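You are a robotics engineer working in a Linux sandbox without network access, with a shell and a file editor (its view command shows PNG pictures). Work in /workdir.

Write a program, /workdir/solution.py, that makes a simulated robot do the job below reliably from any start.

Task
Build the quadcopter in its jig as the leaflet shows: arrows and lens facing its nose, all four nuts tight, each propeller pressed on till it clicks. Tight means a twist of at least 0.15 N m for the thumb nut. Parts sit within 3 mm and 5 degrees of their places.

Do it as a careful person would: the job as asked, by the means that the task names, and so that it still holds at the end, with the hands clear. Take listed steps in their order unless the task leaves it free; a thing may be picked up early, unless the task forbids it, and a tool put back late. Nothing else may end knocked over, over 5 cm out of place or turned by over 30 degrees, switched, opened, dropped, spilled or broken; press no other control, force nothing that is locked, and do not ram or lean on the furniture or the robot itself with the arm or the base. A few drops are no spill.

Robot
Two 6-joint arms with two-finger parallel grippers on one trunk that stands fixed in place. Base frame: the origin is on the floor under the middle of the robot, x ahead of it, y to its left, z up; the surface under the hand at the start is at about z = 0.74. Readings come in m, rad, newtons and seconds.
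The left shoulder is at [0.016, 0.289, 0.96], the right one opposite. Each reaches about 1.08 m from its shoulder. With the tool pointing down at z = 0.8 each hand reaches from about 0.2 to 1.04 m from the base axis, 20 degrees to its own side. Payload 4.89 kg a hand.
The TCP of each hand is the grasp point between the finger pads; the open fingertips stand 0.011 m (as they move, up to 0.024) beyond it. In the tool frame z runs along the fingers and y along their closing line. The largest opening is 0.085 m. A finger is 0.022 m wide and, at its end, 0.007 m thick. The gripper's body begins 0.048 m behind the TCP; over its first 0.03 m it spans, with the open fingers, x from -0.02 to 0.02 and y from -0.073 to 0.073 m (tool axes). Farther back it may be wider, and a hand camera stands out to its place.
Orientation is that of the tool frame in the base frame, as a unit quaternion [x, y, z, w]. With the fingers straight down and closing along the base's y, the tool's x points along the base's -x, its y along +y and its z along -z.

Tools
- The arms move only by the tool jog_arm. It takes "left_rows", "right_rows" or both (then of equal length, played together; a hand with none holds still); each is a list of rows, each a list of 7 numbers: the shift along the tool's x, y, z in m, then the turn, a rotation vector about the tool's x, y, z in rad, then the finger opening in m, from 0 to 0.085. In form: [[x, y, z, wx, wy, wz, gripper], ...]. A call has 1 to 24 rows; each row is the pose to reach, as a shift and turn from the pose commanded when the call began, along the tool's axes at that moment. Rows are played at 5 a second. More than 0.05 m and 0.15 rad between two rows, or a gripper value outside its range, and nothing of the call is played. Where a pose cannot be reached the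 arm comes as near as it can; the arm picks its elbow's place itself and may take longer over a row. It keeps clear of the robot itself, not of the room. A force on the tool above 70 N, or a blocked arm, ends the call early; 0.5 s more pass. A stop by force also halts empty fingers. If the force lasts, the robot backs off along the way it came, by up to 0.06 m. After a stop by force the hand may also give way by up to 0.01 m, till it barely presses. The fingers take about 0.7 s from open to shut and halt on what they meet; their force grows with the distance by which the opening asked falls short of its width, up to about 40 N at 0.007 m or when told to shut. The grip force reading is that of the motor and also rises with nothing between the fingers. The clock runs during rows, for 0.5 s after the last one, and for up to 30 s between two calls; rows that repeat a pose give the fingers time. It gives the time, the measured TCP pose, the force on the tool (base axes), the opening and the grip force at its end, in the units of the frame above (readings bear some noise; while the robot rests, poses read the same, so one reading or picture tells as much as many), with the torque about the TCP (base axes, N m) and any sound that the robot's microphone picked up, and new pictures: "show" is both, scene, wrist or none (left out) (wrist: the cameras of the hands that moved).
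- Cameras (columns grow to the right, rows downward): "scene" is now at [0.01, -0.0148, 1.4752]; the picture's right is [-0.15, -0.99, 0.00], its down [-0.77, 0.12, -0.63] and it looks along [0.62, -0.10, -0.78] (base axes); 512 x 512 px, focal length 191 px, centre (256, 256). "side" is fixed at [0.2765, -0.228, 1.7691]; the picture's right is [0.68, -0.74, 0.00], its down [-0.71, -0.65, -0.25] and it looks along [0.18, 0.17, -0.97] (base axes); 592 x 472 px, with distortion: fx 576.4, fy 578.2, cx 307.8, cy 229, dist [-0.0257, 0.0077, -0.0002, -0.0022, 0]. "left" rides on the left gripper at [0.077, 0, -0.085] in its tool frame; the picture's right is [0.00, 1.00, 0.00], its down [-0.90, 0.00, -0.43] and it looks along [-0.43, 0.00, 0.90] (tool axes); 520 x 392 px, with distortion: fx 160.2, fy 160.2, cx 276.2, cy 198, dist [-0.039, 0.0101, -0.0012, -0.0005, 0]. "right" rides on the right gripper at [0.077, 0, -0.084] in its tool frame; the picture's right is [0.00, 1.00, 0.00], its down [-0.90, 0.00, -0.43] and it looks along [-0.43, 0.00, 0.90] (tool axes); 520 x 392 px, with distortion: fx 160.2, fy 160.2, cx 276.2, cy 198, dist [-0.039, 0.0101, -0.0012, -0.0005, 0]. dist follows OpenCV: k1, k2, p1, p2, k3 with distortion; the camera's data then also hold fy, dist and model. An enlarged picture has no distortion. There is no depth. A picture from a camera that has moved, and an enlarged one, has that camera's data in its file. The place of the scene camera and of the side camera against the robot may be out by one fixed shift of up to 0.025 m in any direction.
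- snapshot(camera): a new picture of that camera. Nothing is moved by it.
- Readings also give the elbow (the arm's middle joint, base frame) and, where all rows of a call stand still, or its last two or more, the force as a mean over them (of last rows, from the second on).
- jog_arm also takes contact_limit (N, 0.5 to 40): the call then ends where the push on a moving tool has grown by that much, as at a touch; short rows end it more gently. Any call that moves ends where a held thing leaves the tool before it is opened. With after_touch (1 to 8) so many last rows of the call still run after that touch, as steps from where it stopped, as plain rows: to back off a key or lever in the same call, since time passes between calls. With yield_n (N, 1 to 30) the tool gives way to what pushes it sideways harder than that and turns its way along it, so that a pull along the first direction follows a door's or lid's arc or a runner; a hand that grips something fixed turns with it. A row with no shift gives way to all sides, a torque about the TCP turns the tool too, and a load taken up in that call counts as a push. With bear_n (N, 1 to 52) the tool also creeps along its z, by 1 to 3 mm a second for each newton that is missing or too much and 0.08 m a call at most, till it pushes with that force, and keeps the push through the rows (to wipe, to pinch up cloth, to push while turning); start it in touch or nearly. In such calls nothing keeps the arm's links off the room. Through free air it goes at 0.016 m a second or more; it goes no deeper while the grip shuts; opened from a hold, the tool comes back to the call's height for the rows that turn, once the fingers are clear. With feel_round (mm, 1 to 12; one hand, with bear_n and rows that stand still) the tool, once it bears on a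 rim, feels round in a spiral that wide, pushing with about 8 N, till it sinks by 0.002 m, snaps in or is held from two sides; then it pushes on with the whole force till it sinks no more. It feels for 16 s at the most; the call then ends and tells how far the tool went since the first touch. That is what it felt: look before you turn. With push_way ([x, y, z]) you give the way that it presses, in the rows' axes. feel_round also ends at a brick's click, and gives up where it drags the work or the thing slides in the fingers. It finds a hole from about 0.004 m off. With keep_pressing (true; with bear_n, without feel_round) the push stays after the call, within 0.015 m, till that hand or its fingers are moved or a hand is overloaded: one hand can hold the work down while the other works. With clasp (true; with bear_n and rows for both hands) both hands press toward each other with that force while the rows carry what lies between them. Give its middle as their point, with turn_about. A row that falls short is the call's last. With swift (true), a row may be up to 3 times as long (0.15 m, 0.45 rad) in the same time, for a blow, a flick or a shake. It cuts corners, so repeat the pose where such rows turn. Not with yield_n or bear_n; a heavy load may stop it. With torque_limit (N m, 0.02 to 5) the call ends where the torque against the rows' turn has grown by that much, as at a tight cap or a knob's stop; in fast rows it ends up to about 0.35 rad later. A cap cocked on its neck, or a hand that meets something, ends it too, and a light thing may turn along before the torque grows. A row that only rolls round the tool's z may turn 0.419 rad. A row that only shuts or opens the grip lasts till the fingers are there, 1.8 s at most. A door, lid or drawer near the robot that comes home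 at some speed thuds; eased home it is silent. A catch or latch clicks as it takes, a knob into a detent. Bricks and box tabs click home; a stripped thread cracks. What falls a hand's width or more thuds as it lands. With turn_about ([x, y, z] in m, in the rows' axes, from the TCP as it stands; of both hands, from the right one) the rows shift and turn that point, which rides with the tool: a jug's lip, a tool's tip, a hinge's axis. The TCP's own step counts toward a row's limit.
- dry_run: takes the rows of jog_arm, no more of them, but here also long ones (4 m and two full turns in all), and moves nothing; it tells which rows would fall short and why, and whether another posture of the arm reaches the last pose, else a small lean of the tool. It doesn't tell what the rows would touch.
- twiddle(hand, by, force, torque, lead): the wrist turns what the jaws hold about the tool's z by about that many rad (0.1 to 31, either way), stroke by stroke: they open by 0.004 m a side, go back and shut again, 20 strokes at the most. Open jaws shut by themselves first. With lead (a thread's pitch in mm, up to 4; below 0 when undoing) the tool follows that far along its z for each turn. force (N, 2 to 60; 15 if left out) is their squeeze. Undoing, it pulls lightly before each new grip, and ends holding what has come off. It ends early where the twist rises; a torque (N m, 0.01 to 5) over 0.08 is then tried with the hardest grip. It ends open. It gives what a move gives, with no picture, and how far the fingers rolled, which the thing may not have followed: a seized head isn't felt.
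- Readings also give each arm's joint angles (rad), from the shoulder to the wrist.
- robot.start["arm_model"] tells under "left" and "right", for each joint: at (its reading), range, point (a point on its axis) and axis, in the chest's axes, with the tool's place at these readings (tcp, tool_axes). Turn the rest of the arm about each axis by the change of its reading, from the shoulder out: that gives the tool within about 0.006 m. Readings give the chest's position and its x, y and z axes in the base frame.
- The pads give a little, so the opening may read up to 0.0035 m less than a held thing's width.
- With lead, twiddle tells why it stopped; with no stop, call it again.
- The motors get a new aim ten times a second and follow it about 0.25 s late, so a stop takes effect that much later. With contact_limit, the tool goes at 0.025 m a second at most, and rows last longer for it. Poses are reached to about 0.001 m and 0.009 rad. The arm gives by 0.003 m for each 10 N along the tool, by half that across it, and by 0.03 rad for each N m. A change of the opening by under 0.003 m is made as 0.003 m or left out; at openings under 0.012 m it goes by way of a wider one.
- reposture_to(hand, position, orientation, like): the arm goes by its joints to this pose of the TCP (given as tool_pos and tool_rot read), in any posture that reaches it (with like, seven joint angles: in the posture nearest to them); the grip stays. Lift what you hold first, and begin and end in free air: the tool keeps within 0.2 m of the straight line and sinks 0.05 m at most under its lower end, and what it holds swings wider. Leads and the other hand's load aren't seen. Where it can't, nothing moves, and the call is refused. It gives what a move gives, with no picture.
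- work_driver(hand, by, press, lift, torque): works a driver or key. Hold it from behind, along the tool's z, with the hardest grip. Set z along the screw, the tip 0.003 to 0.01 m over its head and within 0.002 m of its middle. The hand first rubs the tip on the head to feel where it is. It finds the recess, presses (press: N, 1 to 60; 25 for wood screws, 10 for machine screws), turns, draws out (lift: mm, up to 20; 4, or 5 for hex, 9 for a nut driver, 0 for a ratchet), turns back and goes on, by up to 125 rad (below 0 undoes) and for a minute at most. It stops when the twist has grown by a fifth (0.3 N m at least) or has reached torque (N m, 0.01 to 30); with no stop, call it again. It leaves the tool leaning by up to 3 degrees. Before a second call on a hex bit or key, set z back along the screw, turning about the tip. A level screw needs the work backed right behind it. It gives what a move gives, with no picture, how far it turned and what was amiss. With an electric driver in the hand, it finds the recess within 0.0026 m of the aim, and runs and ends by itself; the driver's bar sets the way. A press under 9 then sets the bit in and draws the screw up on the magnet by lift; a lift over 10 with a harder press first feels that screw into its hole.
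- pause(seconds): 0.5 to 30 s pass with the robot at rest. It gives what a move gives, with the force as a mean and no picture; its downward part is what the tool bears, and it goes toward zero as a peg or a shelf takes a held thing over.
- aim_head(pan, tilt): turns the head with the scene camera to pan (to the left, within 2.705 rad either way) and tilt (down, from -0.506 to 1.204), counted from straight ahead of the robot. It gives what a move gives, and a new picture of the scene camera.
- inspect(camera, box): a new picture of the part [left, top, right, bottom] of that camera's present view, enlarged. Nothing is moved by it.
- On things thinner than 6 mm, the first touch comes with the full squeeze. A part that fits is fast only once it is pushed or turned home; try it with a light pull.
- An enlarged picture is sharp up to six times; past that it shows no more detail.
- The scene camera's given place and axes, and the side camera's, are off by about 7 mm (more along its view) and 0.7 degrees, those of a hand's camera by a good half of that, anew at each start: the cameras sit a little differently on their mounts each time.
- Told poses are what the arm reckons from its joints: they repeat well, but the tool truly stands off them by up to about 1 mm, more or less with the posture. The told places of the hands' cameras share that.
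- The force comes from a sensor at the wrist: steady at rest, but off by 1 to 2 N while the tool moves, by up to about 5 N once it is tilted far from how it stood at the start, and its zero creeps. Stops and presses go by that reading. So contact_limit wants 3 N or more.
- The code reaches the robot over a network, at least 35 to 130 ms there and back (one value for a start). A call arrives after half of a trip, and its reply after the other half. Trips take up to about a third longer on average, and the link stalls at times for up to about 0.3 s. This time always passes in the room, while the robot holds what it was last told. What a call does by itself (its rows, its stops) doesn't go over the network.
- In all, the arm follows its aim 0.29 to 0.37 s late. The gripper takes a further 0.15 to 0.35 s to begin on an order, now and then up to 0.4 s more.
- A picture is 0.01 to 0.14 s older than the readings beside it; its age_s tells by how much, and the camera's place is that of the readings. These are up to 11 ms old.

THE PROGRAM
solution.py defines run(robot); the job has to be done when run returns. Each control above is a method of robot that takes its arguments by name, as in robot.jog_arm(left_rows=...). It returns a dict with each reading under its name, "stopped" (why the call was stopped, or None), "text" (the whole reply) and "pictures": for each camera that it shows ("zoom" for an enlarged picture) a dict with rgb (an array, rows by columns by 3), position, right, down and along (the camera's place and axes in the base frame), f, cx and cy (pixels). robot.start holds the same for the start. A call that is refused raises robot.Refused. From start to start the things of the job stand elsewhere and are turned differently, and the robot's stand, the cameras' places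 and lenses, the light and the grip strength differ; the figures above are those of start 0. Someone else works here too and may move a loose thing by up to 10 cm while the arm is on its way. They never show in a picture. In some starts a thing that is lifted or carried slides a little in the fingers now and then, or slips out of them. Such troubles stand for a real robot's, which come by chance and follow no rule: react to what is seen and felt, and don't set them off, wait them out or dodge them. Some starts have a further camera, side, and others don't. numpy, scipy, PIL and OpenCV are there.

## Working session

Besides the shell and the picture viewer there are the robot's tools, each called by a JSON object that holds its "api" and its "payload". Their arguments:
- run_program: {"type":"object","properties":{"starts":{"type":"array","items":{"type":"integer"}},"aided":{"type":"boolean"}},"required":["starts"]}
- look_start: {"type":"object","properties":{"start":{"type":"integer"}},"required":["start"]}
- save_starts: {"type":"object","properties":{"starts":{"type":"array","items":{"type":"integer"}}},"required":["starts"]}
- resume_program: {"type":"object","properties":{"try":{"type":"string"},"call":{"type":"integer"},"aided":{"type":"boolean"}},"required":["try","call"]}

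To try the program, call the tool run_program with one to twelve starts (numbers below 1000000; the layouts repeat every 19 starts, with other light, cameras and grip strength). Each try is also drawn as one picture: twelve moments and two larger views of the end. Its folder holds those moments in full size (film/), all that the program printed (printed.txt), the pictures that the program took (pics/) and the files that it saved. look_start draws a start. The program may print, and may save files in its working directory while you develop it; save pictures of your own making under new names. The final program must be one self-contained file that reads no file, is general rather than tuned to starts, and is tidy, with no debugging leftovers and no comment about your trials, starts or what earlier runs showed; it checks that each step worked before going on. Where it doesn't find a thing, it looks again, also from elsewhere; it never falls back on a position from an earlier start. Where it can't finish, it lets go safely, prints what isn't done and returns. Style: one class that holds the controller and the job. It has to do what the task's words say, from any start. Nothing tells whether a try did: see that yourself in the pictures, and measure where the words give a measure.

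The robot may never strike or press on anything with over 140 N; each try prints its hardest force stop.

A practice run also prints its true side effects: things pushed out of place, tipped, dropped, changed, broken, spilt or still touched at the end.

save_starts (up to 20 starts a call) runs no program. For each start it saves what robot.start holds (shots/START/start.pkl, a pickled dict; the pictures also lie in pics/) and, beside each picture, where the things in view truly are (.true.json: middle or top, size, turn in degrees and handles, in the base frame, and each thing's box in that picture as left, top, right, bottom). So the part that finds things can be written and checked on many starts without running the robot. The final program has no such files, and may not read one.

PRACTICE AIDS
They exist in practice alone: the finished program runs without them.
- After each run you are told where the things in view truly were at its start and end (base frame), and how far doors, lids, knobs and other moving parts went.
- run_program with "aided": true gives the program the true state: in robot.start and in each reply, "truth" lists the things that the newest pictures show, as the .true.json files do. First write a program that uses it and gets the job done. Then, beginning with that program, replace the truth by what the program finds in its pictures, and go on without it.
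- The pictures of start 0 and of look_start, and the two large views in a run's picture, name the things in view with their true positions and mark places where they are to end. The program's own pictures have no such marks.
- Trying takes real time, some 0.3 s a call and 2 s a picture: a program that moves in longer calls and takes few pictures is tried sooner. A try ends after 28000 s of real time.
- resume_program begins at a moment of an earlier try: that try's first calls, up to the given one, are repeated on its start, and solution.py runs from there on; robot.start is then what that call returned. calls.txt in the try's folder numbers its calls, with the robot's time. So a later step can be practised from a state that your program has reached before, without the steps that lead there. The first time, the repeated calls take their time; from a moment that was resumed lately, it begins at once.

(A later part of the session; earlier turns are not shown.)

```bash
cd /workdir && wc -l src/*.py dev/*.py && cat src/a_geom.py
```

```text
   319 src/a_geom.py
   249 src/b_vision.py
   235 src/c_kit.py
   265 src/d_bench.py
    47 dev/base.py
    36 dev/cal0.py
    37 dev/cal9.py
    52 dev/col.py
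    16 dev/col2.py
    11 dev/ds.py
    41 dev/e1.py
    56 dev/e2.py
    31 dev/e3.py
    17 dev/e4.py
    34 dev/e5.py
    16 dev/fing.py
    16 dev/fing2.py
    19 dev/fing3.py
    21 dev/lib.py
    25 dev/m_frame.py
    37 dev/m_parts.py
    29 dev/m_prop.py
    60 dev/meas.py
     9 dev/mlog.py
   119 dev/proto.py
    33 dev/proto2.py
    26 dev/r0.py
     7 dev/r1.py
     7 dev/t_col.py
    30 dev/t_loc.py
    20 dev/t_prop.py
    36 dev/util.py
     9 dev/v9.py
  1965 total
"""Builds the trainer quadcopter in its jig, in the order of the leaflet.

Parts are found by colour and measured by fitting small solid models to the hand
cameras' pictures. Grasps are chosen against a height map of the bench. Lengths
are metres, except in the drawings of the parts, which are in millimetres.
"""
import itertools
from dataclasses import dataclass, field
from functools import cache, cached_property

import cv2
import numpy as np
from scipy.spatial.transform import Rotation

MM = 1e-3
X, Y, Z = np.eye(3)
DOWN = np.diag([-1.0, 1.0, -1.0])


# ---------------------------------------------------------------- poses

def turn(vector):
    return Rotation.from_rotvec(vector).as_matrix()


def rotvec(matrix):
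    return Rotation.from_matrix(matrix).as_rotvec()


def unit(vector):
    return vector / np.maximum(np.linalg.norm(vector, axis=-1, keepdims=True), 1e-12)


def angle_between(a, b):
    return float(np.arccos(np.clip(unit(a) @ unit(b), -1, 1)))


def swing(a, b):
    """The shortest turn that takes direction a to direction b."""
    axis = np.cross(a, b)
    if np.linalg.norm(axis) < 1e-9:
        axis = np.cross(a, X if abs(a[0]) < 0.9 else Y)
    return unit(axis) * angle_between(a, b)


def wrap(angle):
    return (angle + np.pi) % (2 * np.pi) - np.pi


def around(count):
    return np.arange(count) * 2 * np.pi / count


class Pose:
    """A rigid placement: position p and rotation matrix R."""

    def __init__(self, p=(0, 0, 0), R=None):
        self.p = np.array(p, float)
        self.R = np.eye(3) if R is None else np.array(R, float)

    def __matmul__(self, other):
        return Pose(self.p + self.R @ other.p, self.R @ other.R)

    def __call__(self, points):
        return np.asarray(points, float) @ self.R.T + self.p

    def inv(self):
        return Pose(-self.R.T @ self.p, self.R.T)

    def shifted(self, shift):
        return Pose(self.p + shift, self.R)

    def backed(self, distance):
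        """Drawn back along its own z."""
        return self.shifted(-distance * self.R[:, 2])

    def turned(self, vector, pivot):
        R = turn(vector)
        return Pose(pivot + R @ (self.p - pivot), R @ self.R)

    def nudged(self, step):
        """Shifted by step[:3] and turned about its own origin by step[3:]."""
        return Pose(self.p + step[:3], turn(step[3:]) @ self.R)

    def step_to(self, other):
        return np.r_[other.p - self.p, rotvec(other.R @ self.R.T)]

    @property
    def yaw(self):
        return float(np.arctan2(self.R[1, 0], self.R[0, 0]))


def upright(p=(0, 0, 0), yaw=0.0):
    return Pose(p, turn(Z * yaw))


def pointing_down(p, yaw=0.0):
    return Pose(p, turn(Z * yaw) @ DOWN)


# ---------------------------------------------------------------- colours

MAT, WOOD, GREY, RED, ORANGE, YELLOW, LIME, GREEN, BLUE, WHITE, BLACK, KNOWN = range(12)
MAT_CHROMA = np.array([-0.16, 0.08])

# From glare to shade each colour follows a trail in the plane (log R/G, log B/G).
TRAILS = [(MAT, 0.05, [(-0.15, 0.08), (-0.24, 0.11)]),
          (WOOD, 0.06, [(0.17, -0.23), (0.31, -0.40)]),
          (GREY, 0.05, [(0.02, 0.0), (0.08, -0.05)]),
          (RED, 0.07, [(0.35, 0.05), (0.8, 0.0), (1.3, -0.2), (1.7, -0.3), (1.1, -0.5), (0.85, -0.38)]),
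          (ORANGE, 0.06, [(0.48, -0.35), (0.68, -0.7), (0.8, -1.1), (0.9, -1.7)]),
          (YELLOW, 0.06, [(0.0, -0.25), (0.04, -0.55), (0.26, -1.0), (0.25, -1.7), (0.5, -1.3), (0.43, -0.85)]),
          (LIME, 0.07, [(-0.18, -0.45), (-0.45, -1.0), (-0.6, -1.7)]),
          (GREEN, 0.06, [(-0.13, -0.17), (-0.4, -0.29), (-1.2, -0.6)]),
          (BLUE, 0.06, [(-0.03, 0.27), (-0.3, 0.55), (-0.9, 0.9)])]

# How much a pixel's colour speaks for a paint. Any other colour counts -1.
PAINTS = {"red": {RED: 1, ORANGE: 0.3, BLACK: 0},
          "brass": {YELLOW: 1, WHITE: 0.8, ORANGE: 0, LIME: 0, GREEN: 0, BLACK: 0, GREY: -0.5},
          "yellow": {YELLOW: 1, WHITE: 0.3, GREY: -0.5},
          "green": {GREEN: 1, LIME: 0.7, YELLOW: 0.3, BLACK: 0.3, WHITE: -0.5},
          "blue": {BLUE: 1, YELLOW: 0.3, BLACK: 0.3, WHITE: -0.5},
          "lime": {LIME: 1, GREEN: 0.3, WHITE: 0},
          "orange": {ORANGE: 1, RED: 0.5, WHITE: 0, WOOD: -0.5},
          "amber": {YELLOW: 3, ORANGE: 3, WOOD: 2},
          "pale": {WHITE: 3, WOOD: 2, ORANGE: 1, GREY: 0.5},
          "white": {WHITE: 2, GREY: 1.5},
          "grey": {GREY: 1, BLACK: 1, WHITE: 0.3},
          "steel": {GREY: 1, WHITE: 1, BLACK: 1, ORANGE: 1, WOOD: 0, RED: 0.5, MAT: -0.2},
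          "lens": {GREY: 4, BLACK: 4, MAT: -2, WOOD: -2},
          "hole": {BLACK: 1.5, GREY: 0.5, MAT: 0.5, WOOD: 0.5, RED: 0.5, ORANGE: 0, YELLOW: 0, GREEN: 0, BLUE: 0},
          "leg": {BLUE: 0.5, BLACK: 0.3, GREY: 0, MAT: -0.2}}
EVIDENCE = {paint: np.array([votes.get(colour, -1) for colour in range(KNOWN)] + [0], np.float32)
            for paint, votes in PAINTS.items()}
EVIDENCE_TABLE = np.array(list(EVIDENCE.values()))


def colour_table():
    grid = np.stack(np.meshgrid(*[np.arange(-200, 200) / 100] * 2, indexing="ij"), -1)
    distances = []
    for _, width, trail in TRAILS:
        gaps = []
        for a, b in itertools.pairwise(np.array(trail)):
            along = np.clip((grid - a) @ (b - a) / ((b - a) @ (b - a)), 0, 1)
            gaps.append(np.linalg.norm(grid - a - along[..., None] * (b - a), axis=-1))
        distances.append(np.min(gaps, 0) / width)
    return np.array([colour for colour, _, _ in TRAILS], np.uint8)[np.argmin(distances, 0)]


COLOUR_TABLE = colour_table()


def chroma(rgb):
    logs = np.log(cv2.GaussianBlur(np.asarray(rgb, np.float32), (0, 0), 1.0) + 6)
    return logs[..., ::2] - logs[..., 1:2]


def disc(radius):
    size = 2 * max(1, int(round(radius))) + 1
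    return cv2.getStructuringElement(cv2.MORPH_ELLIPSE, (size, size))


def sample(image, pixels):
    pixels = pixels.astype(np.float32)
    return cv2.remap(image, pixels[..., 0], pixels[..., 1], cv2.INTER_LINEAR, borderMode=cv2.BORDER_REPLICATE)


# ---------------------------------------------------------------- solid models

def circle(radius, x=0.0, y=0.0, sides=24):
    radius = radius * 2 / (1 + np.cos(np.pi / sides))
    return np.stack([x + radius * np.cos(around(sides)), y + radius * np.sin(around(sides))], 1)


def oblong(length, width, x=0.0, y=0.0, corner=0.0):
    points = []
    for k, (sx, sy) in enumerate([(1, 1), (-1, 1), (-1, -1), (1, -1)]):
        a = (k + np.linspace(0, 1, 4 if corner else 1)) * np.pi / 2
        points.append(np.stack([x + sx * (length / 2 - corner) + corner * np.cos(a),
                                y + sy * (width / 2 - corner) + corner * np.sin(a)], 1))
    return np.concatenate(points)


def mirrored(*half):
    """An outline that is symmetric about x, from its points (x, half width)."""
    return np.array([(x, -y) for x, y in half] + [(x, y) for x, y in half[::-1] if y], float)


def arrow(tail, neck, tip, shaft, head):
    return mirrored((tail, shaft / 2), (neck, shaft / 2), (neck, head / 2), (tip, 0))


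class Solid:
    """A convex prism or frustum between two heights. With z0 == z1 it is a flat mark.

    edges names those that are fitted to pictures: t(op), s(ides), b(ottom).
    """

    def __init__(self, outline, z0, z1, paint, top=None, place=None, edges="tsb"):
        self.outline, self.place = outline, place or Pose()
        self.low = self.place(np.c_[outline, np.full(len(outline), z0)] * MM)
        self.high = self.place(np.c_[outline if top is None else top, np.full(len(outline), z1)] * MM)
        self.axis = self.place.R[:, 2]
        self.paint, self.edges, self.flat = paint, edges, z0 == z1
        self.corners = self.high if self.flat else np.concatenate([self.low, self.high])
        if not self.flat:
            self.sides = unit(np.cross(np.roll(self.low, -1, 0) - self.low, self.high - self.low))
            self.normals = np.concatenate([self.sides, [self.axis, -self.axis]])
            self.levels = np.einsum("ij,ij->i", self.normals, np.concatenate([self.low, self.high[:1], self.low[:1]]))

    def segments(self):
        """Start, end and the normals of the two faces that meet, for each edge."""
        up = np.tile(self.axis, (len(self.high), 1))
        if self.flat:
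            return [(self.high, np.roll(self.high, -1, 0), up, up)]
        rings = {"t": (self.high, np.roll(self.high, -1, 0), up, self.sides),
                 "b": (self.low, np.roll(self.low, -1, 0), -up, self.sides),
                 "s": (self.low, self.high, np.roll(self.sides, 1, 0), self.sides)}
        return [rings[key] for key in self.edges]

    def triangles(self):
        low, high = self.low, self.high
        low2, high2 = np.roll(low, -1, 0), np.roll(high, -1, 0)
        floor, roof = (np.broadcast_to(ring.mean(0), ring.shape) for ring in (low, high))
        faces = [(roof, high, high2), (floor, low2, low), (low, low2, high), (high, low2, high2)]
        return np.concatenate([np.stack(face, 1) for face in faces])

    def covers(self, points):
        """Indices of the points that lie on this flat mark."""
        near = np.flatnonzero(np.abs((points - self.high[0]) @ self.axis) < 0.4 * MM)
        outline = self.outline.astype(np.float32)
        return [k for k, (x, y, _) in zip(near, self.place.inv()(points[near]) / MM)
                if cv2.pointPolygonTest(outline, (x, y), False) > 0]

    def hides(self, points, eye):
        """Which points have this solid between them and the eye."""
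        start = points @ self.normals.T - self.levels + 0.08 * MM
        rate = (eye - points) @ self.normals.T
        rate = np.where(np.abs(rate) < 1e-9, 1e-9, rate)
        cut = -start / rate
        enter = np.maximum(np.where(rate < 0, cut, 0).max(1), 0)
        return enter < np.where(rate > 0, cut, 1).min(1)


class Model:
    """A set of solids, with sample points along the edges that a picture may show."""

    def __init__(self, solids, spacing=1.0):
        self.solids = solids
        self.bodies = [s for s in solids if not s.flat]
        self.corners = np.concatenate([s.corners for s in solids])
        self.centre = (self.corners.min(0) + self.corners.max(0)) / 2
        self.radius = np.linalg.norm(self.corners - self.centre, axis=1).max()
        rows = []
        for solid in solids:
            for a, b, n1, n2 in solid.segments():
                counts = np.maximum(1, np.round(np.linalg.norm(b - a, axis=1) / (spacing * MM))).astype(int)
                edge = np.repeat(np.arange(len(a)), counts)
                along = np.concatenate([(np.arange(n) + 0.5) / n for n in counts])[:, None]
                sharp = (np.einsum("ij,ij->i", n1, n2) < 0.75) | solid.flat
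                rows.append((a[edge] + along * (b - a)[edge], unit(b - a)[edge], n1[edge], n2[edge], sharp[edge]))
        self.points, self.tangents, self.n1, self.n2, self.sharp = (np.concatenate(c) for c in zip(*rows))

    def hidden(self, points, eye):
        covered = np.zeros(len(points), bool)
        for solid in self.bodies:
            covered |= solid.hides(points, eye)
        return covered

    def visible(self, eye):
        """Indices of the edge samples seen from a point in the model's frame."""
        sight = unit(eye - self.points)
        a, b = np.einsum("ij,ij->i", sight, self.n1), np.einsum("ij,ij->i", sight, self.n2)
        seen = np.flatnonzero(np.where(self.sharp, np.maximum(a, b) > 0.1, a * b < 0))
        return seen[~self.hidden(self.points[seen], eye)]

    def scatter(self, count):
        """Evenly spread points of the surface, with normals, paints and the area that each stands for."""
        faces = [solid.triangles() for solid in self.bodies]
        paints = np.repeat([list(PAINTS).index(solid.paint) for solid in self.bodies], [len(f) for f in faces])
        a, b, c = np.concatenate(faces).transpose(1, 0, 2)
        normals = np.cross(b - a, c - a)
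        total = np.cumsum(np.linalg.norm(normals, axis=1)) / 2
        k = np.arange(count)
        face = np.searchsorted(total, (k + 0.5) / count * total[-1])
        u, v = np.sqrt(k * 0.7548777 % 1)[:, None], (k * 0.5698403 % 1)[:, None]
        points = a[face] * (1 - u) + u * (b[face] * (1 - v) + c[face] * v)
        paints = paints[face]
        for mark in self.solids:
            if mark.flat:
                paints[mark.covers(points)] = list(PAINTS).index(mark.paint)
        return points, unit(normals[face]), paints, total[-1] / count

    @cached_property
    def fine_points(self):
        return self.scatter(8000)

    @cached_property
    def skin(self):
        return Skin(self)


class Skin:
    """Painted points of a model's surface, and which of them show from each direction."""

    def __init__(self, model):
        points, normals, paints, self.area = model.scatter(900)
        k = np.arange(100) + 0.5
        rise = 1 - k / 50
        self.directions = np.c_[np.sqrt(1 - rise ** 2)[:, None] * np.c_[np.cos(2.4 * k), np.sin(2.4 * k)], rise]
        outside = points + 0.2 * MM * normals
        facing = self.directions @ normals.T > 0
        shows = ~np.array([model.hidden(outside, model.centre + d) for d in self.directions])
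        keep = (shows & facing).sum(0) > 8
        self.shows = (shows | ~facing)[:, keep]
        self.points, self.normals = (points[keep] - model.centre).astype(np.float32), normals[keep].astype(np.float32)
        self.paints, self.paint = np.unique(paints[keep], return_inverse=True)
```

```bash
cd /workdir && cat src/b_vision.py
```

```text
# ---------------------------------------------------------------- pictures

class View:
    """An undistorted picture with the pose of its camera (x right, y down, z along)."""

    def __init__(self, picture, mount=None, cast=(0, 0)):
        axes = np.stack([picture["right"], picture["down"], picture["along"]], 1)
        self.told = Pose(picture["position"], Rotation.from_matrix(axes).as_matrix())
        self.camera = self.told @ (mount or Pose())
        self.f = float(picture["f"])
        self.centre = np.array([picture["cx"], picture["cy"]], float) - 0.5
        self.rgb = np.asarray(picture["rgb"])
        self.size = np.array(self.rgb.shape[1::-1])
        self.tone = cv2.GaussianBlur(np.sqrt(self.rgb.astype(np.float32) / 255), (0, 0), 0.9)
        self.cast = np.asarray(cast)
        self.blockers = []
        self.behind_hand = np.zeros(self.size[::-1], bool)

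    @cached_property
    def colours(self):
        cell = np.clip((chroma(self.rgb) - self.cast) * 100 + 200.5, 0, 399).astype(int)
        colours = COLOUR_TABLE[cell[..., 0], cell[..., 1]]
        light = 255 * self.tone ** 2
        red, green, blue = light.transpose(2, 0, 1)
        colours[(green > 195) & (np.abs(red - green) < 14) & (blue > 0.76 * green)] = WHITE
        colours[light.max(2) < 32] = BLACK
        colours[self.behind_hand] = KNOWN
        return colours

    def pixels(self, points):
        local = (np.asarray(points) - self.camera.p) @ self.camera.R
        return self.f * local[..., :2] / np.maximum(local[..., 2:], 1e-3) + self.centre

    def rays(self, pixels):
        flat = (np.asarray(pixels, float) - self.centre) / self.f
        return unit(np.concatenate([flat, np.ones_like(flat[..., :1])], -1) @ self.camera.R.T)

    def on_level(self, pixels, height):
        rays = self.rays(pixels)
        return self.camera.p + rays * ((height - self.camera.p[2]) / rays[..., 2:])

    def scale(self, point):
        """Pixels to a metre at that point."""
        return self.f / max((point - self.camera.p) @ self.camera.R[:, 2], 0.05)

    def inside(self, pixels, margin=0):
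        return np.all((pixels >= margin) & (pixels <= self.size - 1 - margin), -1)

    def blocked(self, points):
        covered = np.zeros(len(points), bool)
        for model, pose in self.blockers:
            back = pose.inv()
            covered |= model.hidden(back(points), back(self.camera.p))
        return covered

    def silhouette(self, solids, pose, margin=0.0):
        mask = np.zeros(self.size[::-1], np.uint8)
        for solid in solids:
            corners = np.clip(self.pixels(pose(solid.corners)), -5000, 5000)
            cv2.fillConvexPoly(mask, cv2.convexHull(np.round(corners).astype(np.int32)), 1)
        if margin:
            mask = cv2.dilate(mask, disc(margin * self.scale(pose.p)))
        return mask > 0

    def explain(self, model, pose, margin=1.5 * MM):
        """Takes the pixels that show a known thing out of the search for others."""
        if not self.inside(self.pixels(pose(model.centre)), -model.radius * self.scale(pose.p)):
            return
        for paint in {solid.paint for solid in model.solids}:
            mask = self.silhouette([s for s in model.solids if s.paint == paint], pose, margin)
            agrees = EVIDENCE[paint] > -1
            agrees[[MAT, WOOD, GREY, BLACK]] = False, False, True, True
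            self.colours[mask & agrees[self.colours]] = KNOWN

    def blobs(self, colours, height):
        """Middle and area of each patch of these colours, taken to lie at that height."""
        scale = self.scale(self.on_level(self.size / 2, height))
        mask = cv2.morphologyEx(np.isin(self.colours, colours).astype(np.uint8), cv2.MORPH_OPEN, disc(MM * scale))
        _, _, stats, middles = cv2.connectedComponentsWithStats(cv2.morphologyEx(mask, cv2.MORPH_CLOSE, disc(MM * scale)))
        places = self.on_level(middles[1:], height)
        return [(p, area / self.scale(p) ** 2) for p, area in zip(places, stats[1:, cv2.CC_STAT_AREA])]


# ---------------------------------------------------------------- fitting by colour

class ColourMatch:
    """Rates many poses of a model at once by the picture's colours under its surface."""

    def __init__(self, view, model):
        self.view, self.skin = view, model.skin
        maps = [cv2.GaussianBlur(EVIDENCE_TABLE[paint][view.colours], (0, 0), 1.5) for paint in self.skin.paints]
        self.maps = np.pad(maps, [(0, 0), (1, 1), (1, 1)])

    def __call__(self, centres, turns):
        """For each pose, the area that agrees less the area that does not, and the whole area shown."""
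        skin, view = self.skin, self.view
        toward = unit(np.einsum("hji,hj->hi", turns, view.camera.p - centres)).astype(np.float32)
        weights = np.maximum(toward @ skin.normals.T, 0) * skin.shows[np.argmax(toward @ skin.directions.T, 1)]
        local = (view.camera.R.T @ turns).astype(np.float32) @ skin.points.T
        local += ((centres - view.camera.p) @ view.camera.R)[..., None].astype(np.float32)
        zoom = np.float32(view.f) / local[:, 2]
        u, v = (np.clip(local[:, k] * zoom + np.float32(view.centre[k] + 1.5), 0, view.size[k] + 1).astype(np.int32)
                for k in (0, 1))
        return skin.area * (weights * self.maps[skin.paint, v, u]).sum(1), skin.area * weights.sum(1)


def search_poses(model, views, guess, turns, floor=None, axial=False):
    """Evolves poses round a guess of the model's middle. Returns the best distinct ones.

    With floor (a height) the model is kept resting on it, as one picture gives no depth.
    """
    matches = [ColourMatch(view, model) for view in views]
    random = np.random.default_rng(0)
    offsets = (model.corners - model.centre)[::3].T
    eye = views[0].camera.p
    depths = np.array([0.0] if floor is not None else [-0.014, -0.007, 0, 0.007, 0.014])
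    centres = np.repeat(guess + depths[:, None] * unit(guess - eye), len(turns), 0)
    turns = np.tile(turns, (len(depths), 1, 1))
    reach = max(4 * MM, model.radius / 5)
    for keep, brood, share in [(40, 16, 1.0), (24, 24, 0.7), (12, 40, 0.45), (8, 48, 0.3), (6, 48, 0.18),
                               (5, 48, 0.1), (5, 48, 0.05), (4, 1, 0.0)]:
        if floor is not None:
            heights = floor - (turns[:, 2] @ offsets).min(1)
            centres = eye + (centres - eye) * ((heights - eye[2]) / (centres[:, 2] - eye[2]))[:, None]
        scores = sum(match(centres, turns)[0] for match in matches)
        best = []
        while len(best) < keep and np.isfinite(scores.max()):
            best.append(np.argmax(scores))
            products = (turns * turns[best[-1]]).sum(1)
            scores[(products[:, 2] if axial else (products.sum(1) - 1) / 2) > 0.9] = -np.inf
        steps = share * random.normal(size=(len(best), brood, 6)) * random.integers(0, 2, (len(best), brood, 6))
        steps[:, 0] = 0
        steps = steps.reshape(-1, 6)
        centres = np.repeat(centres[best], brood, 0) + reach * steps[:, :3]
        turns = turn(0.25 * steps[:, 3:]) @ np.repeat(turns[best], brood, 0)
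    return [Pose(centre - R @ model.centre, R) for centre, R in zip(centres, turns)]


def colour_fit(model, pose, views):
    """The share of the model's outline that has its colours, less that of its surroundings."""
    points, normals, paints, _ = model.fine_points
    own = EVIDENCE[model.solids[0].paint] >= 1
    shares = []
    for view in views:
        eye = pose.inv()(view.camera.p)
        weights, pixels = normals @ unit(eye - model.centre), view.pixels(pose(points))
        seen = np.flatnonzero((weights > 0) & view.inside(pixels))
        seen = seen[~model.hidden(points[seen] + 0.1 * MM * normals[seen], eye)]
        u, v = np.round(pixels[seen]).astype(int).T
        counts = weights[seen] * (view.colours[v, u] != KNOWN)
        agreed = counts @ EVIDENCE_TABLE[paints[seen], view.colours[v, u]] / max(counts.sum(), 0.6 * weights[seen].sum(), 1)
        ring = view.silhouette(model.bodies, pose, 4 * MM) & ~view.silhouette(model.bodies, pose, 1.5 * MM)
        shares.append(agreed - own[view.colours[ring]].sum() / max(ring.sum(), 1))
    return float(np.mean(shares))


# ---------------------------------------------------------------- fitting by edges

class EdgeSearch:
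    """The strength of the picture's edges across each visible edge sample of a model."""

    def __init__(self, view, model, pose, spread):
        index = model.visible(pose.inv()(view.camera.p))
        points = pose(model.points[index])
        keep = view.inside(view.pixels(points), 3) & ~view.blocked(points)
        index, self.points = index[keep], points[keep]
        self.count = len(index)
        if not self.count:
            return
        pixels = view.pixels(self.points)
        along = unit(view.pixels(self.points + 1e-4 * model.tangents[index] @ pose.R.T) - pixels)
        across = along[:, ::-1] * [1, -1]
        self.gain = np.stack([np.einsum("ij,ij->i", view.pixels(self.points + 1e-5 * e) - pixels, across)
                              for e in (X, Y, Z)], 1) / 1e-5
        self.spread = max(spread * view.scale(pose.p), 0.8)
        half = int(np.ceil(2.5 * self.spread)) + 3
        steps = np.arange(-half, half + 1)
        line = pixels[:, None] + steps[None, :, None] * across[:, None]
        profile = sum(sample(view.tone, line + k * along[:, None]) for k in (-1.5, 0, 1.5)) / 3
        slope = np.linalg.norm(profile[:, 2:] - profile[:, :-2], axis=2)
        before, here, after = slope[:, :-2], slope[:, 1:-1], slope[:, 2:]
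        bulge = np.maximum(2 * here - before - after, 1e-6)
        self.offsets = steps[2:-2] + np.clip((after - before) / (2 * bulge), -0.5, 0.5)
        noise = max(0.012, 1.5 * float(np.median(slope)))
        self.peaks = np.where((here >= before) & (here > after), here ** 2 / (here ** 2 + (2 * noise) ** 2), 0)
        self.pull = self.peaks * np.sqrt(here)

    def match(self, expected):
        """The likeliest edge near each expected offset: its offset and its weight."""
        near = np.exp(-0.5 * ((self.offsets - expected[:, None]) / self.spread) ** 2)
        best = np.arange(self.count), np.argmax(self.pull * near, 1)
        return self.offsets[best], self.peaks[best] * near[best]

    def jacobian(self, origin):
        return np.c_[self.gain, np.cross(self.points - origin, self.gain)]


def solve_edges(terms, stiffness, away):
    """The step that lays (search, jacobian) pairs on their edges, and the share of edges met."""
    step = np.zeros(len(away))
    for _ in range(4):
        A, b, met = stiffness.copy(), -stiffness @ away, 0.0
        for search, J in terms:
            offset, weight = search.match(J @ step)
            A += J.T @ (J * weight[:, None]) / 4
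            b += J.T @ (offset * weight) / 4
            met += weight.sum()
        step = np.linalg.solve(A, b)
    return step, met / max(1, sum(search.count for search, _ in terms))


def leeway(shift, twist, axes=np.eye(3)):
    """The stiffness of a prior pose, from its leeway along and about three axes."""
    info = np.zeros((6, 6))
    info[:3, :3] = axes @ np.diag(1 / (np.ones(3) * shift) ** 2) @ axes.T
    info[3:, 3:] = axes @ np.diag(1 / (np.ones(3) * twist) ** 2) @ axes.T
    return info


def fit_edges(model, prior, views, spreads, stiffness, start=None):
    """Slides a model onto the pictures' edges, looking ever less far (mm) for them."""
    pose, support = start or prior, 0.0
    for spread in spreads:
        searches = [EdgeSearch(view, model, pose, spread * MM) for view in views]
        step, support = solve_edges([(s, s.jacobian(pose.p)) for s in searches if s.count],
                                    stiffness, prior.step_to(pose))
        pose = pose.nudged(step)
    return pose, support


def fit_mount(model, pose, views):
    """Finds how a hand camera sits on its mount from pictures of one level thing."""
    mount, support = Pose(), 0.0
    stiffness = np.diag(1 / np.array([0.01] * 3 + [0.002, 0.002, 0.05] + [0.004] * 3 + [0.008] * 3) ** 2)
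    for spread in (6, 5, 4, 3, 2, 1.5, 1, 0.6, 0.4, 0.3, 0.2):
        terms = []
        for view in views:
            view.camera = view.told @ mount
            search = EdgeSearch(view, model, pose, spread * MM)
            if search.count:
                moved = -search.jacobian(view.camera.p)
                terms.append((search, np.c_[search.jacobian(pose.p), moved[:, :3] @ view.told.R,
                                            moved[:, 3:] @ view.told.R]))
        away = np.r_[0, 0, 0, np.cross(Z, pose.R[:, 2]), Pose().step_to(mount)]
        step, support = solve_edges(terms, stiffness, away)
        pose, mount = pose.nudged(step[:6]), mount.nudged(step[6:])
    return mount, pose, support
```

```bash
cd /workdir && cat src/c_kit.py
```

```text
# ---------------------------------------------------------------- the kit

CORNERS = [(1, 1), (1, -1), (-1, -1), (-1, 1)]
OVERTURNED = Pose(R=turn(X * np.pi))
MAT_BELOW_FRAME, MAT_THICKNESS = 13.5 * MM, 14 * MM


def frame_model():
    solids = [Solid(oblong(91.9, 91.9, corner=3), -3, 0, "grey", edges="t"),
              Solid(arrow(25.4, 32.9, 40.7, 5, 13.3), 0, 0, "white"),
              Solid(oblong(14.7, 15.7, -42, corner=0.8), 0, 7.6, "amber", edges="t"),
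              Solid(oblong(22.2, 30, 55.05), 0, 8, "grey", edges="t"),
              Solid(oblong(18.6, 26.4, 55.05), 8, 8, "grey")]
    for quarter in (upright(yaw=yaw) for yaw in around(4)):
        solids += [Solid(circle(2.5, 27, 27, 16), 0, 42.3, "steel", place=quarter, edges="s"),
                   Solid(circle(1.5, 27, 27, 16), 43.3, 43.3, "steel", place=quarter),
                   Solid(circle(1.5, 15.25, 15.25, 12), 0, 21, "steel", place=quarter, edges="s"),
                   Solid(circle(11, 91.95, 91.95), -13.5, -0.2, "grey", place=quarter, edges="t")]
        solids += [Solid(oblong(3.8, 9.9, 48.4, y), -13.5, -0.6, "grey", place=quarter, edges="t") for y in (24, -24)]
    return Model(solids, 1.5)


def arm_model():
    return Model([Solid(oblong(88, 16, 36, corner=1.5), 0, 6, "grey", edges="tb"),
                  Solid(circle(3.1, sides=16), 6, 6, "hole"),
                  Solid(circle(15, 91.7), 0, 6, "grey", edges="sb"),
                  Solid(circle(12, 91.7), 6, 11.3, "steel", edges=""),
                  Solid(circle(14, 91.7), 11.3, 23.6, "steel"),
                  Solid(circle(14, 91.7), 23.6, 25.6, "steel", top=circle(11.9, 91.7), edges=""),
                  Solid(circle(2.5, 91.7, 0, 16), 25.6, 32, "steel", edges="sb"),
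                  Solid(circle(1.5, 91.7, 0, 12), 33, 33, "steel"),
                  Solid(oblong(9, 16.3, 49.8), 0, 7.8, "white", edges="t")], 1.5)


def board_model(width, block, height, paint):
    k = block / 22
    solids = [Solid(oblong(width, width, corner=2.5), 7.1, 8.7, paint),
              Solid(oblong(block - 0.4, block - 0.4, corner=0.5), 8.7, height, paint, edges="t"),
              Solid(arrow(-8.95 * k, -0.1, 8.95 * k, 5.85 * k, 15.3 * k), height, height, "white")]
    for sx, sy in CORNERS:
        solids += [Solid(circle(1.9, 15.25 * sx, 15.25 * sy, 12), 8.7, 8.7, "hole"),
                   Solid(circle(3.2, 15.25 * sx, 15.25 * sy, 12), 0, 7.1, "leg", edges="sb")]
    return Model(solids)


def camera_model():
    forward = Pose([0, 0, 17 * MM], turn(Y * np.pi / 2))
    return Model([Solid(oblong(17.8, 23.7, corner=1), 0.2, 25.8, "yellow"),
                  Solid(circle(7), 8.9, 17.9, "lens", top=circle(6.5), place=forward)])


def sleeve_model():
    return Model([Solid(circle(6.5), 0.2, 24.8, "red"), Solid(circle(2.9), 24.8, 24.8, "hole"),
                  Solid(circle(2.9), -0.2, -0.2, "hole", place=OVERTURNED)])


def plate_model():
    return Model([Solid(oblong(72, 72, corner=6), 0, 3.1, "grey", edges="t"),
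                  Solid(oblong(17.85, 17.85, corner=1), 3.1, 11, "pale", edges="tb"),
                  Solid(oblong(12.9, 12.9), 11, 11, "pale")]
                 + [Solid(circle(2.9, 27 * sx, 27 * sy, 16), 3.1, 3.1, "hole") for sx, sy in CORNERS])


def nut_model():
    return Model([Solid(circle(9.6), 4, 14, "brass"), Solid(circle(6.4), 0, 4, "brass", edges="sb"),
                  Solid(circle(2.75), 14, 14, "hole"), Solid(circle(2.75), 0, 0, "hole", place=OVERTURNED)])


def propeller_model(paint, sense):
    root = [(7, -4.3), (15, -7.1), (23, -8.6), (32, -7.1), (44, -4.4), (44, 8.1), (32, 8.2), (15, 6.8), (7, 4.3)]
    end = [(44, -4.2), (72, -2.4), (75.5, 0.8), (72, 4.6), (58, 7), (44, 8.1)]
    pitched = Pose([0, 0, 3.3 * MM], turn(X * 0.315 * sense))
    return Model([Solid(circle(7.5), 0, 12, paint, edges="s"),
                  Solid(circle(7.5), 12, 16, paint, top=circle(6.1), edges="ts"),
                  Solid(circle(2.5), 0, 0, "hole", place=OVERTURNED)]
                 + [Solid(np.array(piece)[::sense] * [1, sense], -0.15, 0.15, paint, place=upright(yaw=yaw) @ pitched,
                          edges="tb") for yaw in around(2) for piece in (root, end)], 2)


@dataclass
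class Grip:
    """Two opposite faces that the pads can take: in mm, in the part's frame."""
    axis: np.ndarray
    width: float
    low: tuple
    high: tuple
    floor: float = -np.inf

    @property
    def patch(self):
        """Points midway between the faces, spread over the box from low to high."""
        return np.unique(list(itertools.product(*np.linspace(self.low, self.high, 9).T)), axis=0) * MM


@dataclass(eq=False)
class Kind:
    """A sort of part and how it is handled."""
    name: str
    model: Model
    colours: tuple      # by which it is first spotted
    grips: list         # the first serves for fitting it
    tips: list          # where the fingertips may stand for fitting, best first (mm)
    headings: int       # how many ways round the hand may hold it for fitting
    symmetry: int       # how many ways round it may sit; 0 for any
    rests: list = field(default_factory=lambda: [(Z, 0), (-Z, 2)])  # sides it may have up, and the turns left to do

    def resting_side(self, pose):
        """The side that is nearest to being up in that pose, and the turns left to do from there."""
        if not self.symmetry and abs(pose.R[2, 2]) < 0.7:
            return unit(pose.R[2] * [1, 1, 0]), 1
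        return max(self.rests, key=lambda rest: pose.R[2] @ rest[0])

    def turn_between(self, a, b):
        """The angle between two poses, as far as it shows on such a part."""
        if self.symmetry:
            return min(np.linalg.norm(a.step_to(b @ upright(yaw=yaw))[3:]) for yaw in around(self.symmetry))
        angle = angle_between(a.R[:, 2], b.R[:, 2])
        return min(angle, np.pi - angle) if self is SLEEVE else angle

    @cached_property
    def first_turns(self):
        """Orientations from which a search starts: each way of resting, and a spread of others."""
        yaws = around(24 if self.model.radius < 0.04 else 48)
        resting = [turn(Z * yaw) @ turn(swing(up, Z)) for up, _ in self.rests for yaw in yaws]
        return np.concatenate([resting, Rotation.random(500, 0).as_matrix()])

    @cached_property
    def area(self):
        """The area of its outline from above."""
        skin = self.model.skin
        return skin.area * np.sum(np.maximum(skin.normals[:, 2], 0) * skin.shows[0])


def board(name, width, block, height, paint, colour):
    half = block / 2
    grips = [Grip(Y, block, (-half, 0, 9), (half, 0, height), 9.5), Grip(X, block, (0, -half, 9), (0, half, height), 9.5)]
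    return Kind(name, board_model(width, block, height, paint), (colour,), grips, [(0, 0, 10)], 4, 1)


def propeller(name, paint, colour, sense):
    return Kind(name, propeller_model(paint, sense), (colour,), [Grip(Y, 15, (0, 0, 0), (0, 0, 12))], [(0, 0, 2)], 2, 2)


FRAME = Kind("frame", frame_model(), (GREY, WHITE, BLACK), [], [], 0, 1, [(Z, 0)])
ARM = Kind("motor arm", arm_model(), (GREY, WHITE, BLACK), [Grip(Y, 16, (22, 0, 0), (44, 0, 6))],
           [(33, 0, -1), (33, 0, 1.2), (22, 0, 1.2)], 2, 1, [(Z, 0), (Y, 1), (-Y, 1), (-Z, 2)])
ESC = board("speed controller", 41, 22, 15, "green", GREEN)
CONTROLLER = board("flight controller", 38, 20, 17, "blue", BLUE)
CAMERA = Kind("camera", camera_model(), (YELLOW,),
              [Grip(Y, 24, (-8, 0, 1), (8, 0, 25)), Grip(X, 27, (4.5, -5, 12), (4.5, 5, 22)),
               Grip(Z, 26, (-8, -11, 13), (8, 11, 13))],
              [(0, 0, 12)], 2, 1, [(Z, 0), (X, 1), (-X, 1), (Y, 1), (-Y, 1), (-Z, 2)])
SLEEVE = Kind("sleeve", sleeve_model(), (RED,), [Grip(Y, 13, (0, 0, 1), (0, 0, 24))],
              [(0, 0, 14), (0, 0, 17)], 24, 0, [(Z, 0), (X, 1), (-X, 1)])
PLATE = Kind("top plate", plate_model(), (GREY, WHITE, BLACK),
             [Grip(Y, 18, (-9, 0, 3.5), (9, 0, 11), 4), Grip(X, 18, (0, -9, 3.5), (0, 9, 11), 4)], [(0, 0, 4.4)], 4, 4)
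NUT = Kind("thumb nut", nut_model(), (YELLOW, WHITE), [Grip(Y, 19.4, (0, 0, 4.5), (0, 0, 13.5))],
           [(0, 0, 4.5)], 24, 0, [(Z, 0), (X, 1), (-X, 1), (-Z, 2)])
GREEN_PROPELLER = propeller("green propeller", "lime", LIME, -1)
ORANGE_PROPELLER = propeller("orange propeller", "orange", ORANGE, 1)
PROPELLERS = (GREEN_PROPELLER, ORANGE_PROPELLER)


@dataclass(eq=False)
class Seat:
    """A place in the quadcopter. Heights are in mm above the frame's top."""
    name: str
    kind: Kind
    x: float
    y: float
    height: float       # of the part when it is home
    entry: float        # where it meets its post, pin or cradle
    rest: float         # where it comes to rest before it is screwed or pressed home
    yaw: float = 0.0
    carrier: "Seat" = None
    pose: Pose = None   # as measured once the part is there, from the frame

    def at(self, height):
        return upright(np.array([self.x, self.y, height]) * MM, self.yaw)


def leaflet_steps():
    """All seats, in the order of the leaflet."""
    names = ["front left", "front right", "rear right", "rear left"]
    posts = [(name, 27 * sx, 27 * sy, np.arctan2(sy, sx)) for name, (sx, sy) in zip(names, CORNERS)]
    arms = [Seat(f"{name} arm", ARM, x, y, 0, 43.3, 0, yaw) for name, x, y, yaw in posts]
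    return (arms
            + [Seat("speed controller", ESC, 0, 0, 0, 23, 0), Seat("flight controller", CONTROLLER, 0, 0, 8.7, 23, 8.7),
               Seat("camera", CAMERA, 55, 0, 0, 8, 0)]
            + [Seat(f"{name} sleeve", SLEEVE, x, y, 6, 43.3, 6) for name, x, y, _ in posts]
            + [Seat("top plate", PLATE, 0, 0, 31, 43.3, 31)]
            + [Seat(f"{name} nut", NUT, x, y, 34, 43.3, 38.2) for name, x, y, _ in posts]
            + [Seat(f"{name} propeller", kind, 91.85 * np.sign(x), 91.85 * np.sign(y), 25.6, 33, 30.6, yaw, arm)
               for (name, x, y, yaw), kind, arm in zip(posts, PROPELLERS * 2, arms)])


@dataclass(eq=False)
class Part:
    kind: Kind
    pose: Pose
    colour: float = 1.0     # how well the pictures' colours
    support: float = 1.0    # and edges agree with it
    lead: float = 1.0       # by how much it beats the best other orientation
    tries: int = 0

    @property
    def likely(self):
        return self.colour > 0.5 and self.support > 0.2 and self.colour + self.support > 0.9

    @property
    def middle(self):
        return self.pose(self.kind.model.centre)


def locate(kind, views, guess, floor=None):
    """The part of that kind that best explains the pictures round a guess of its middle."""
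    model, found = kind.model, []
    shift = [0.002, 0.002, 0.002 if floor is None else 0.0005]
    for pose in search_poses(model, views, guess, kind.first_turns, floor, axial=not kind.symmetry):
        if found and colour_fit(model, pose, views) < found[0][1] - 0.3:
            continue
        up = kind.resting_side(pose)[0]
        level = pose.turned(swing(pose.R @ up, Z), pose(model.centre))
        for start, twist, bonus in [(pose, 0.08, 0), (level, [0.002, 0.002, 0.05], 0.15)]:
            if angle_between(start.R @ up, pose.R @ up) < 0.45:
                fitted, support = fit_edges(model, start, views, (1.5, 1, 0.6, 0.4), leeway(shift, twist))
                colour = colour_fit(model, fitted, views)
                found.append((colour + support + bonus, colour, support, fitted))
    score, colour, support, pose = max(found, key=lambda entry: entry[0])
    rivals = [rival for rival, _, _, other in found if kind.turn_between(pose, other) > 0.6]
    if kind is SLEEVE and pose.R[2, 2] < 0:
        pose = pose.turned(pose.R[:, 0] * np.pi, pose(model.centre))
    return Part(kind, pose, colour, support, lead=score - max(rivals, default=0))
```

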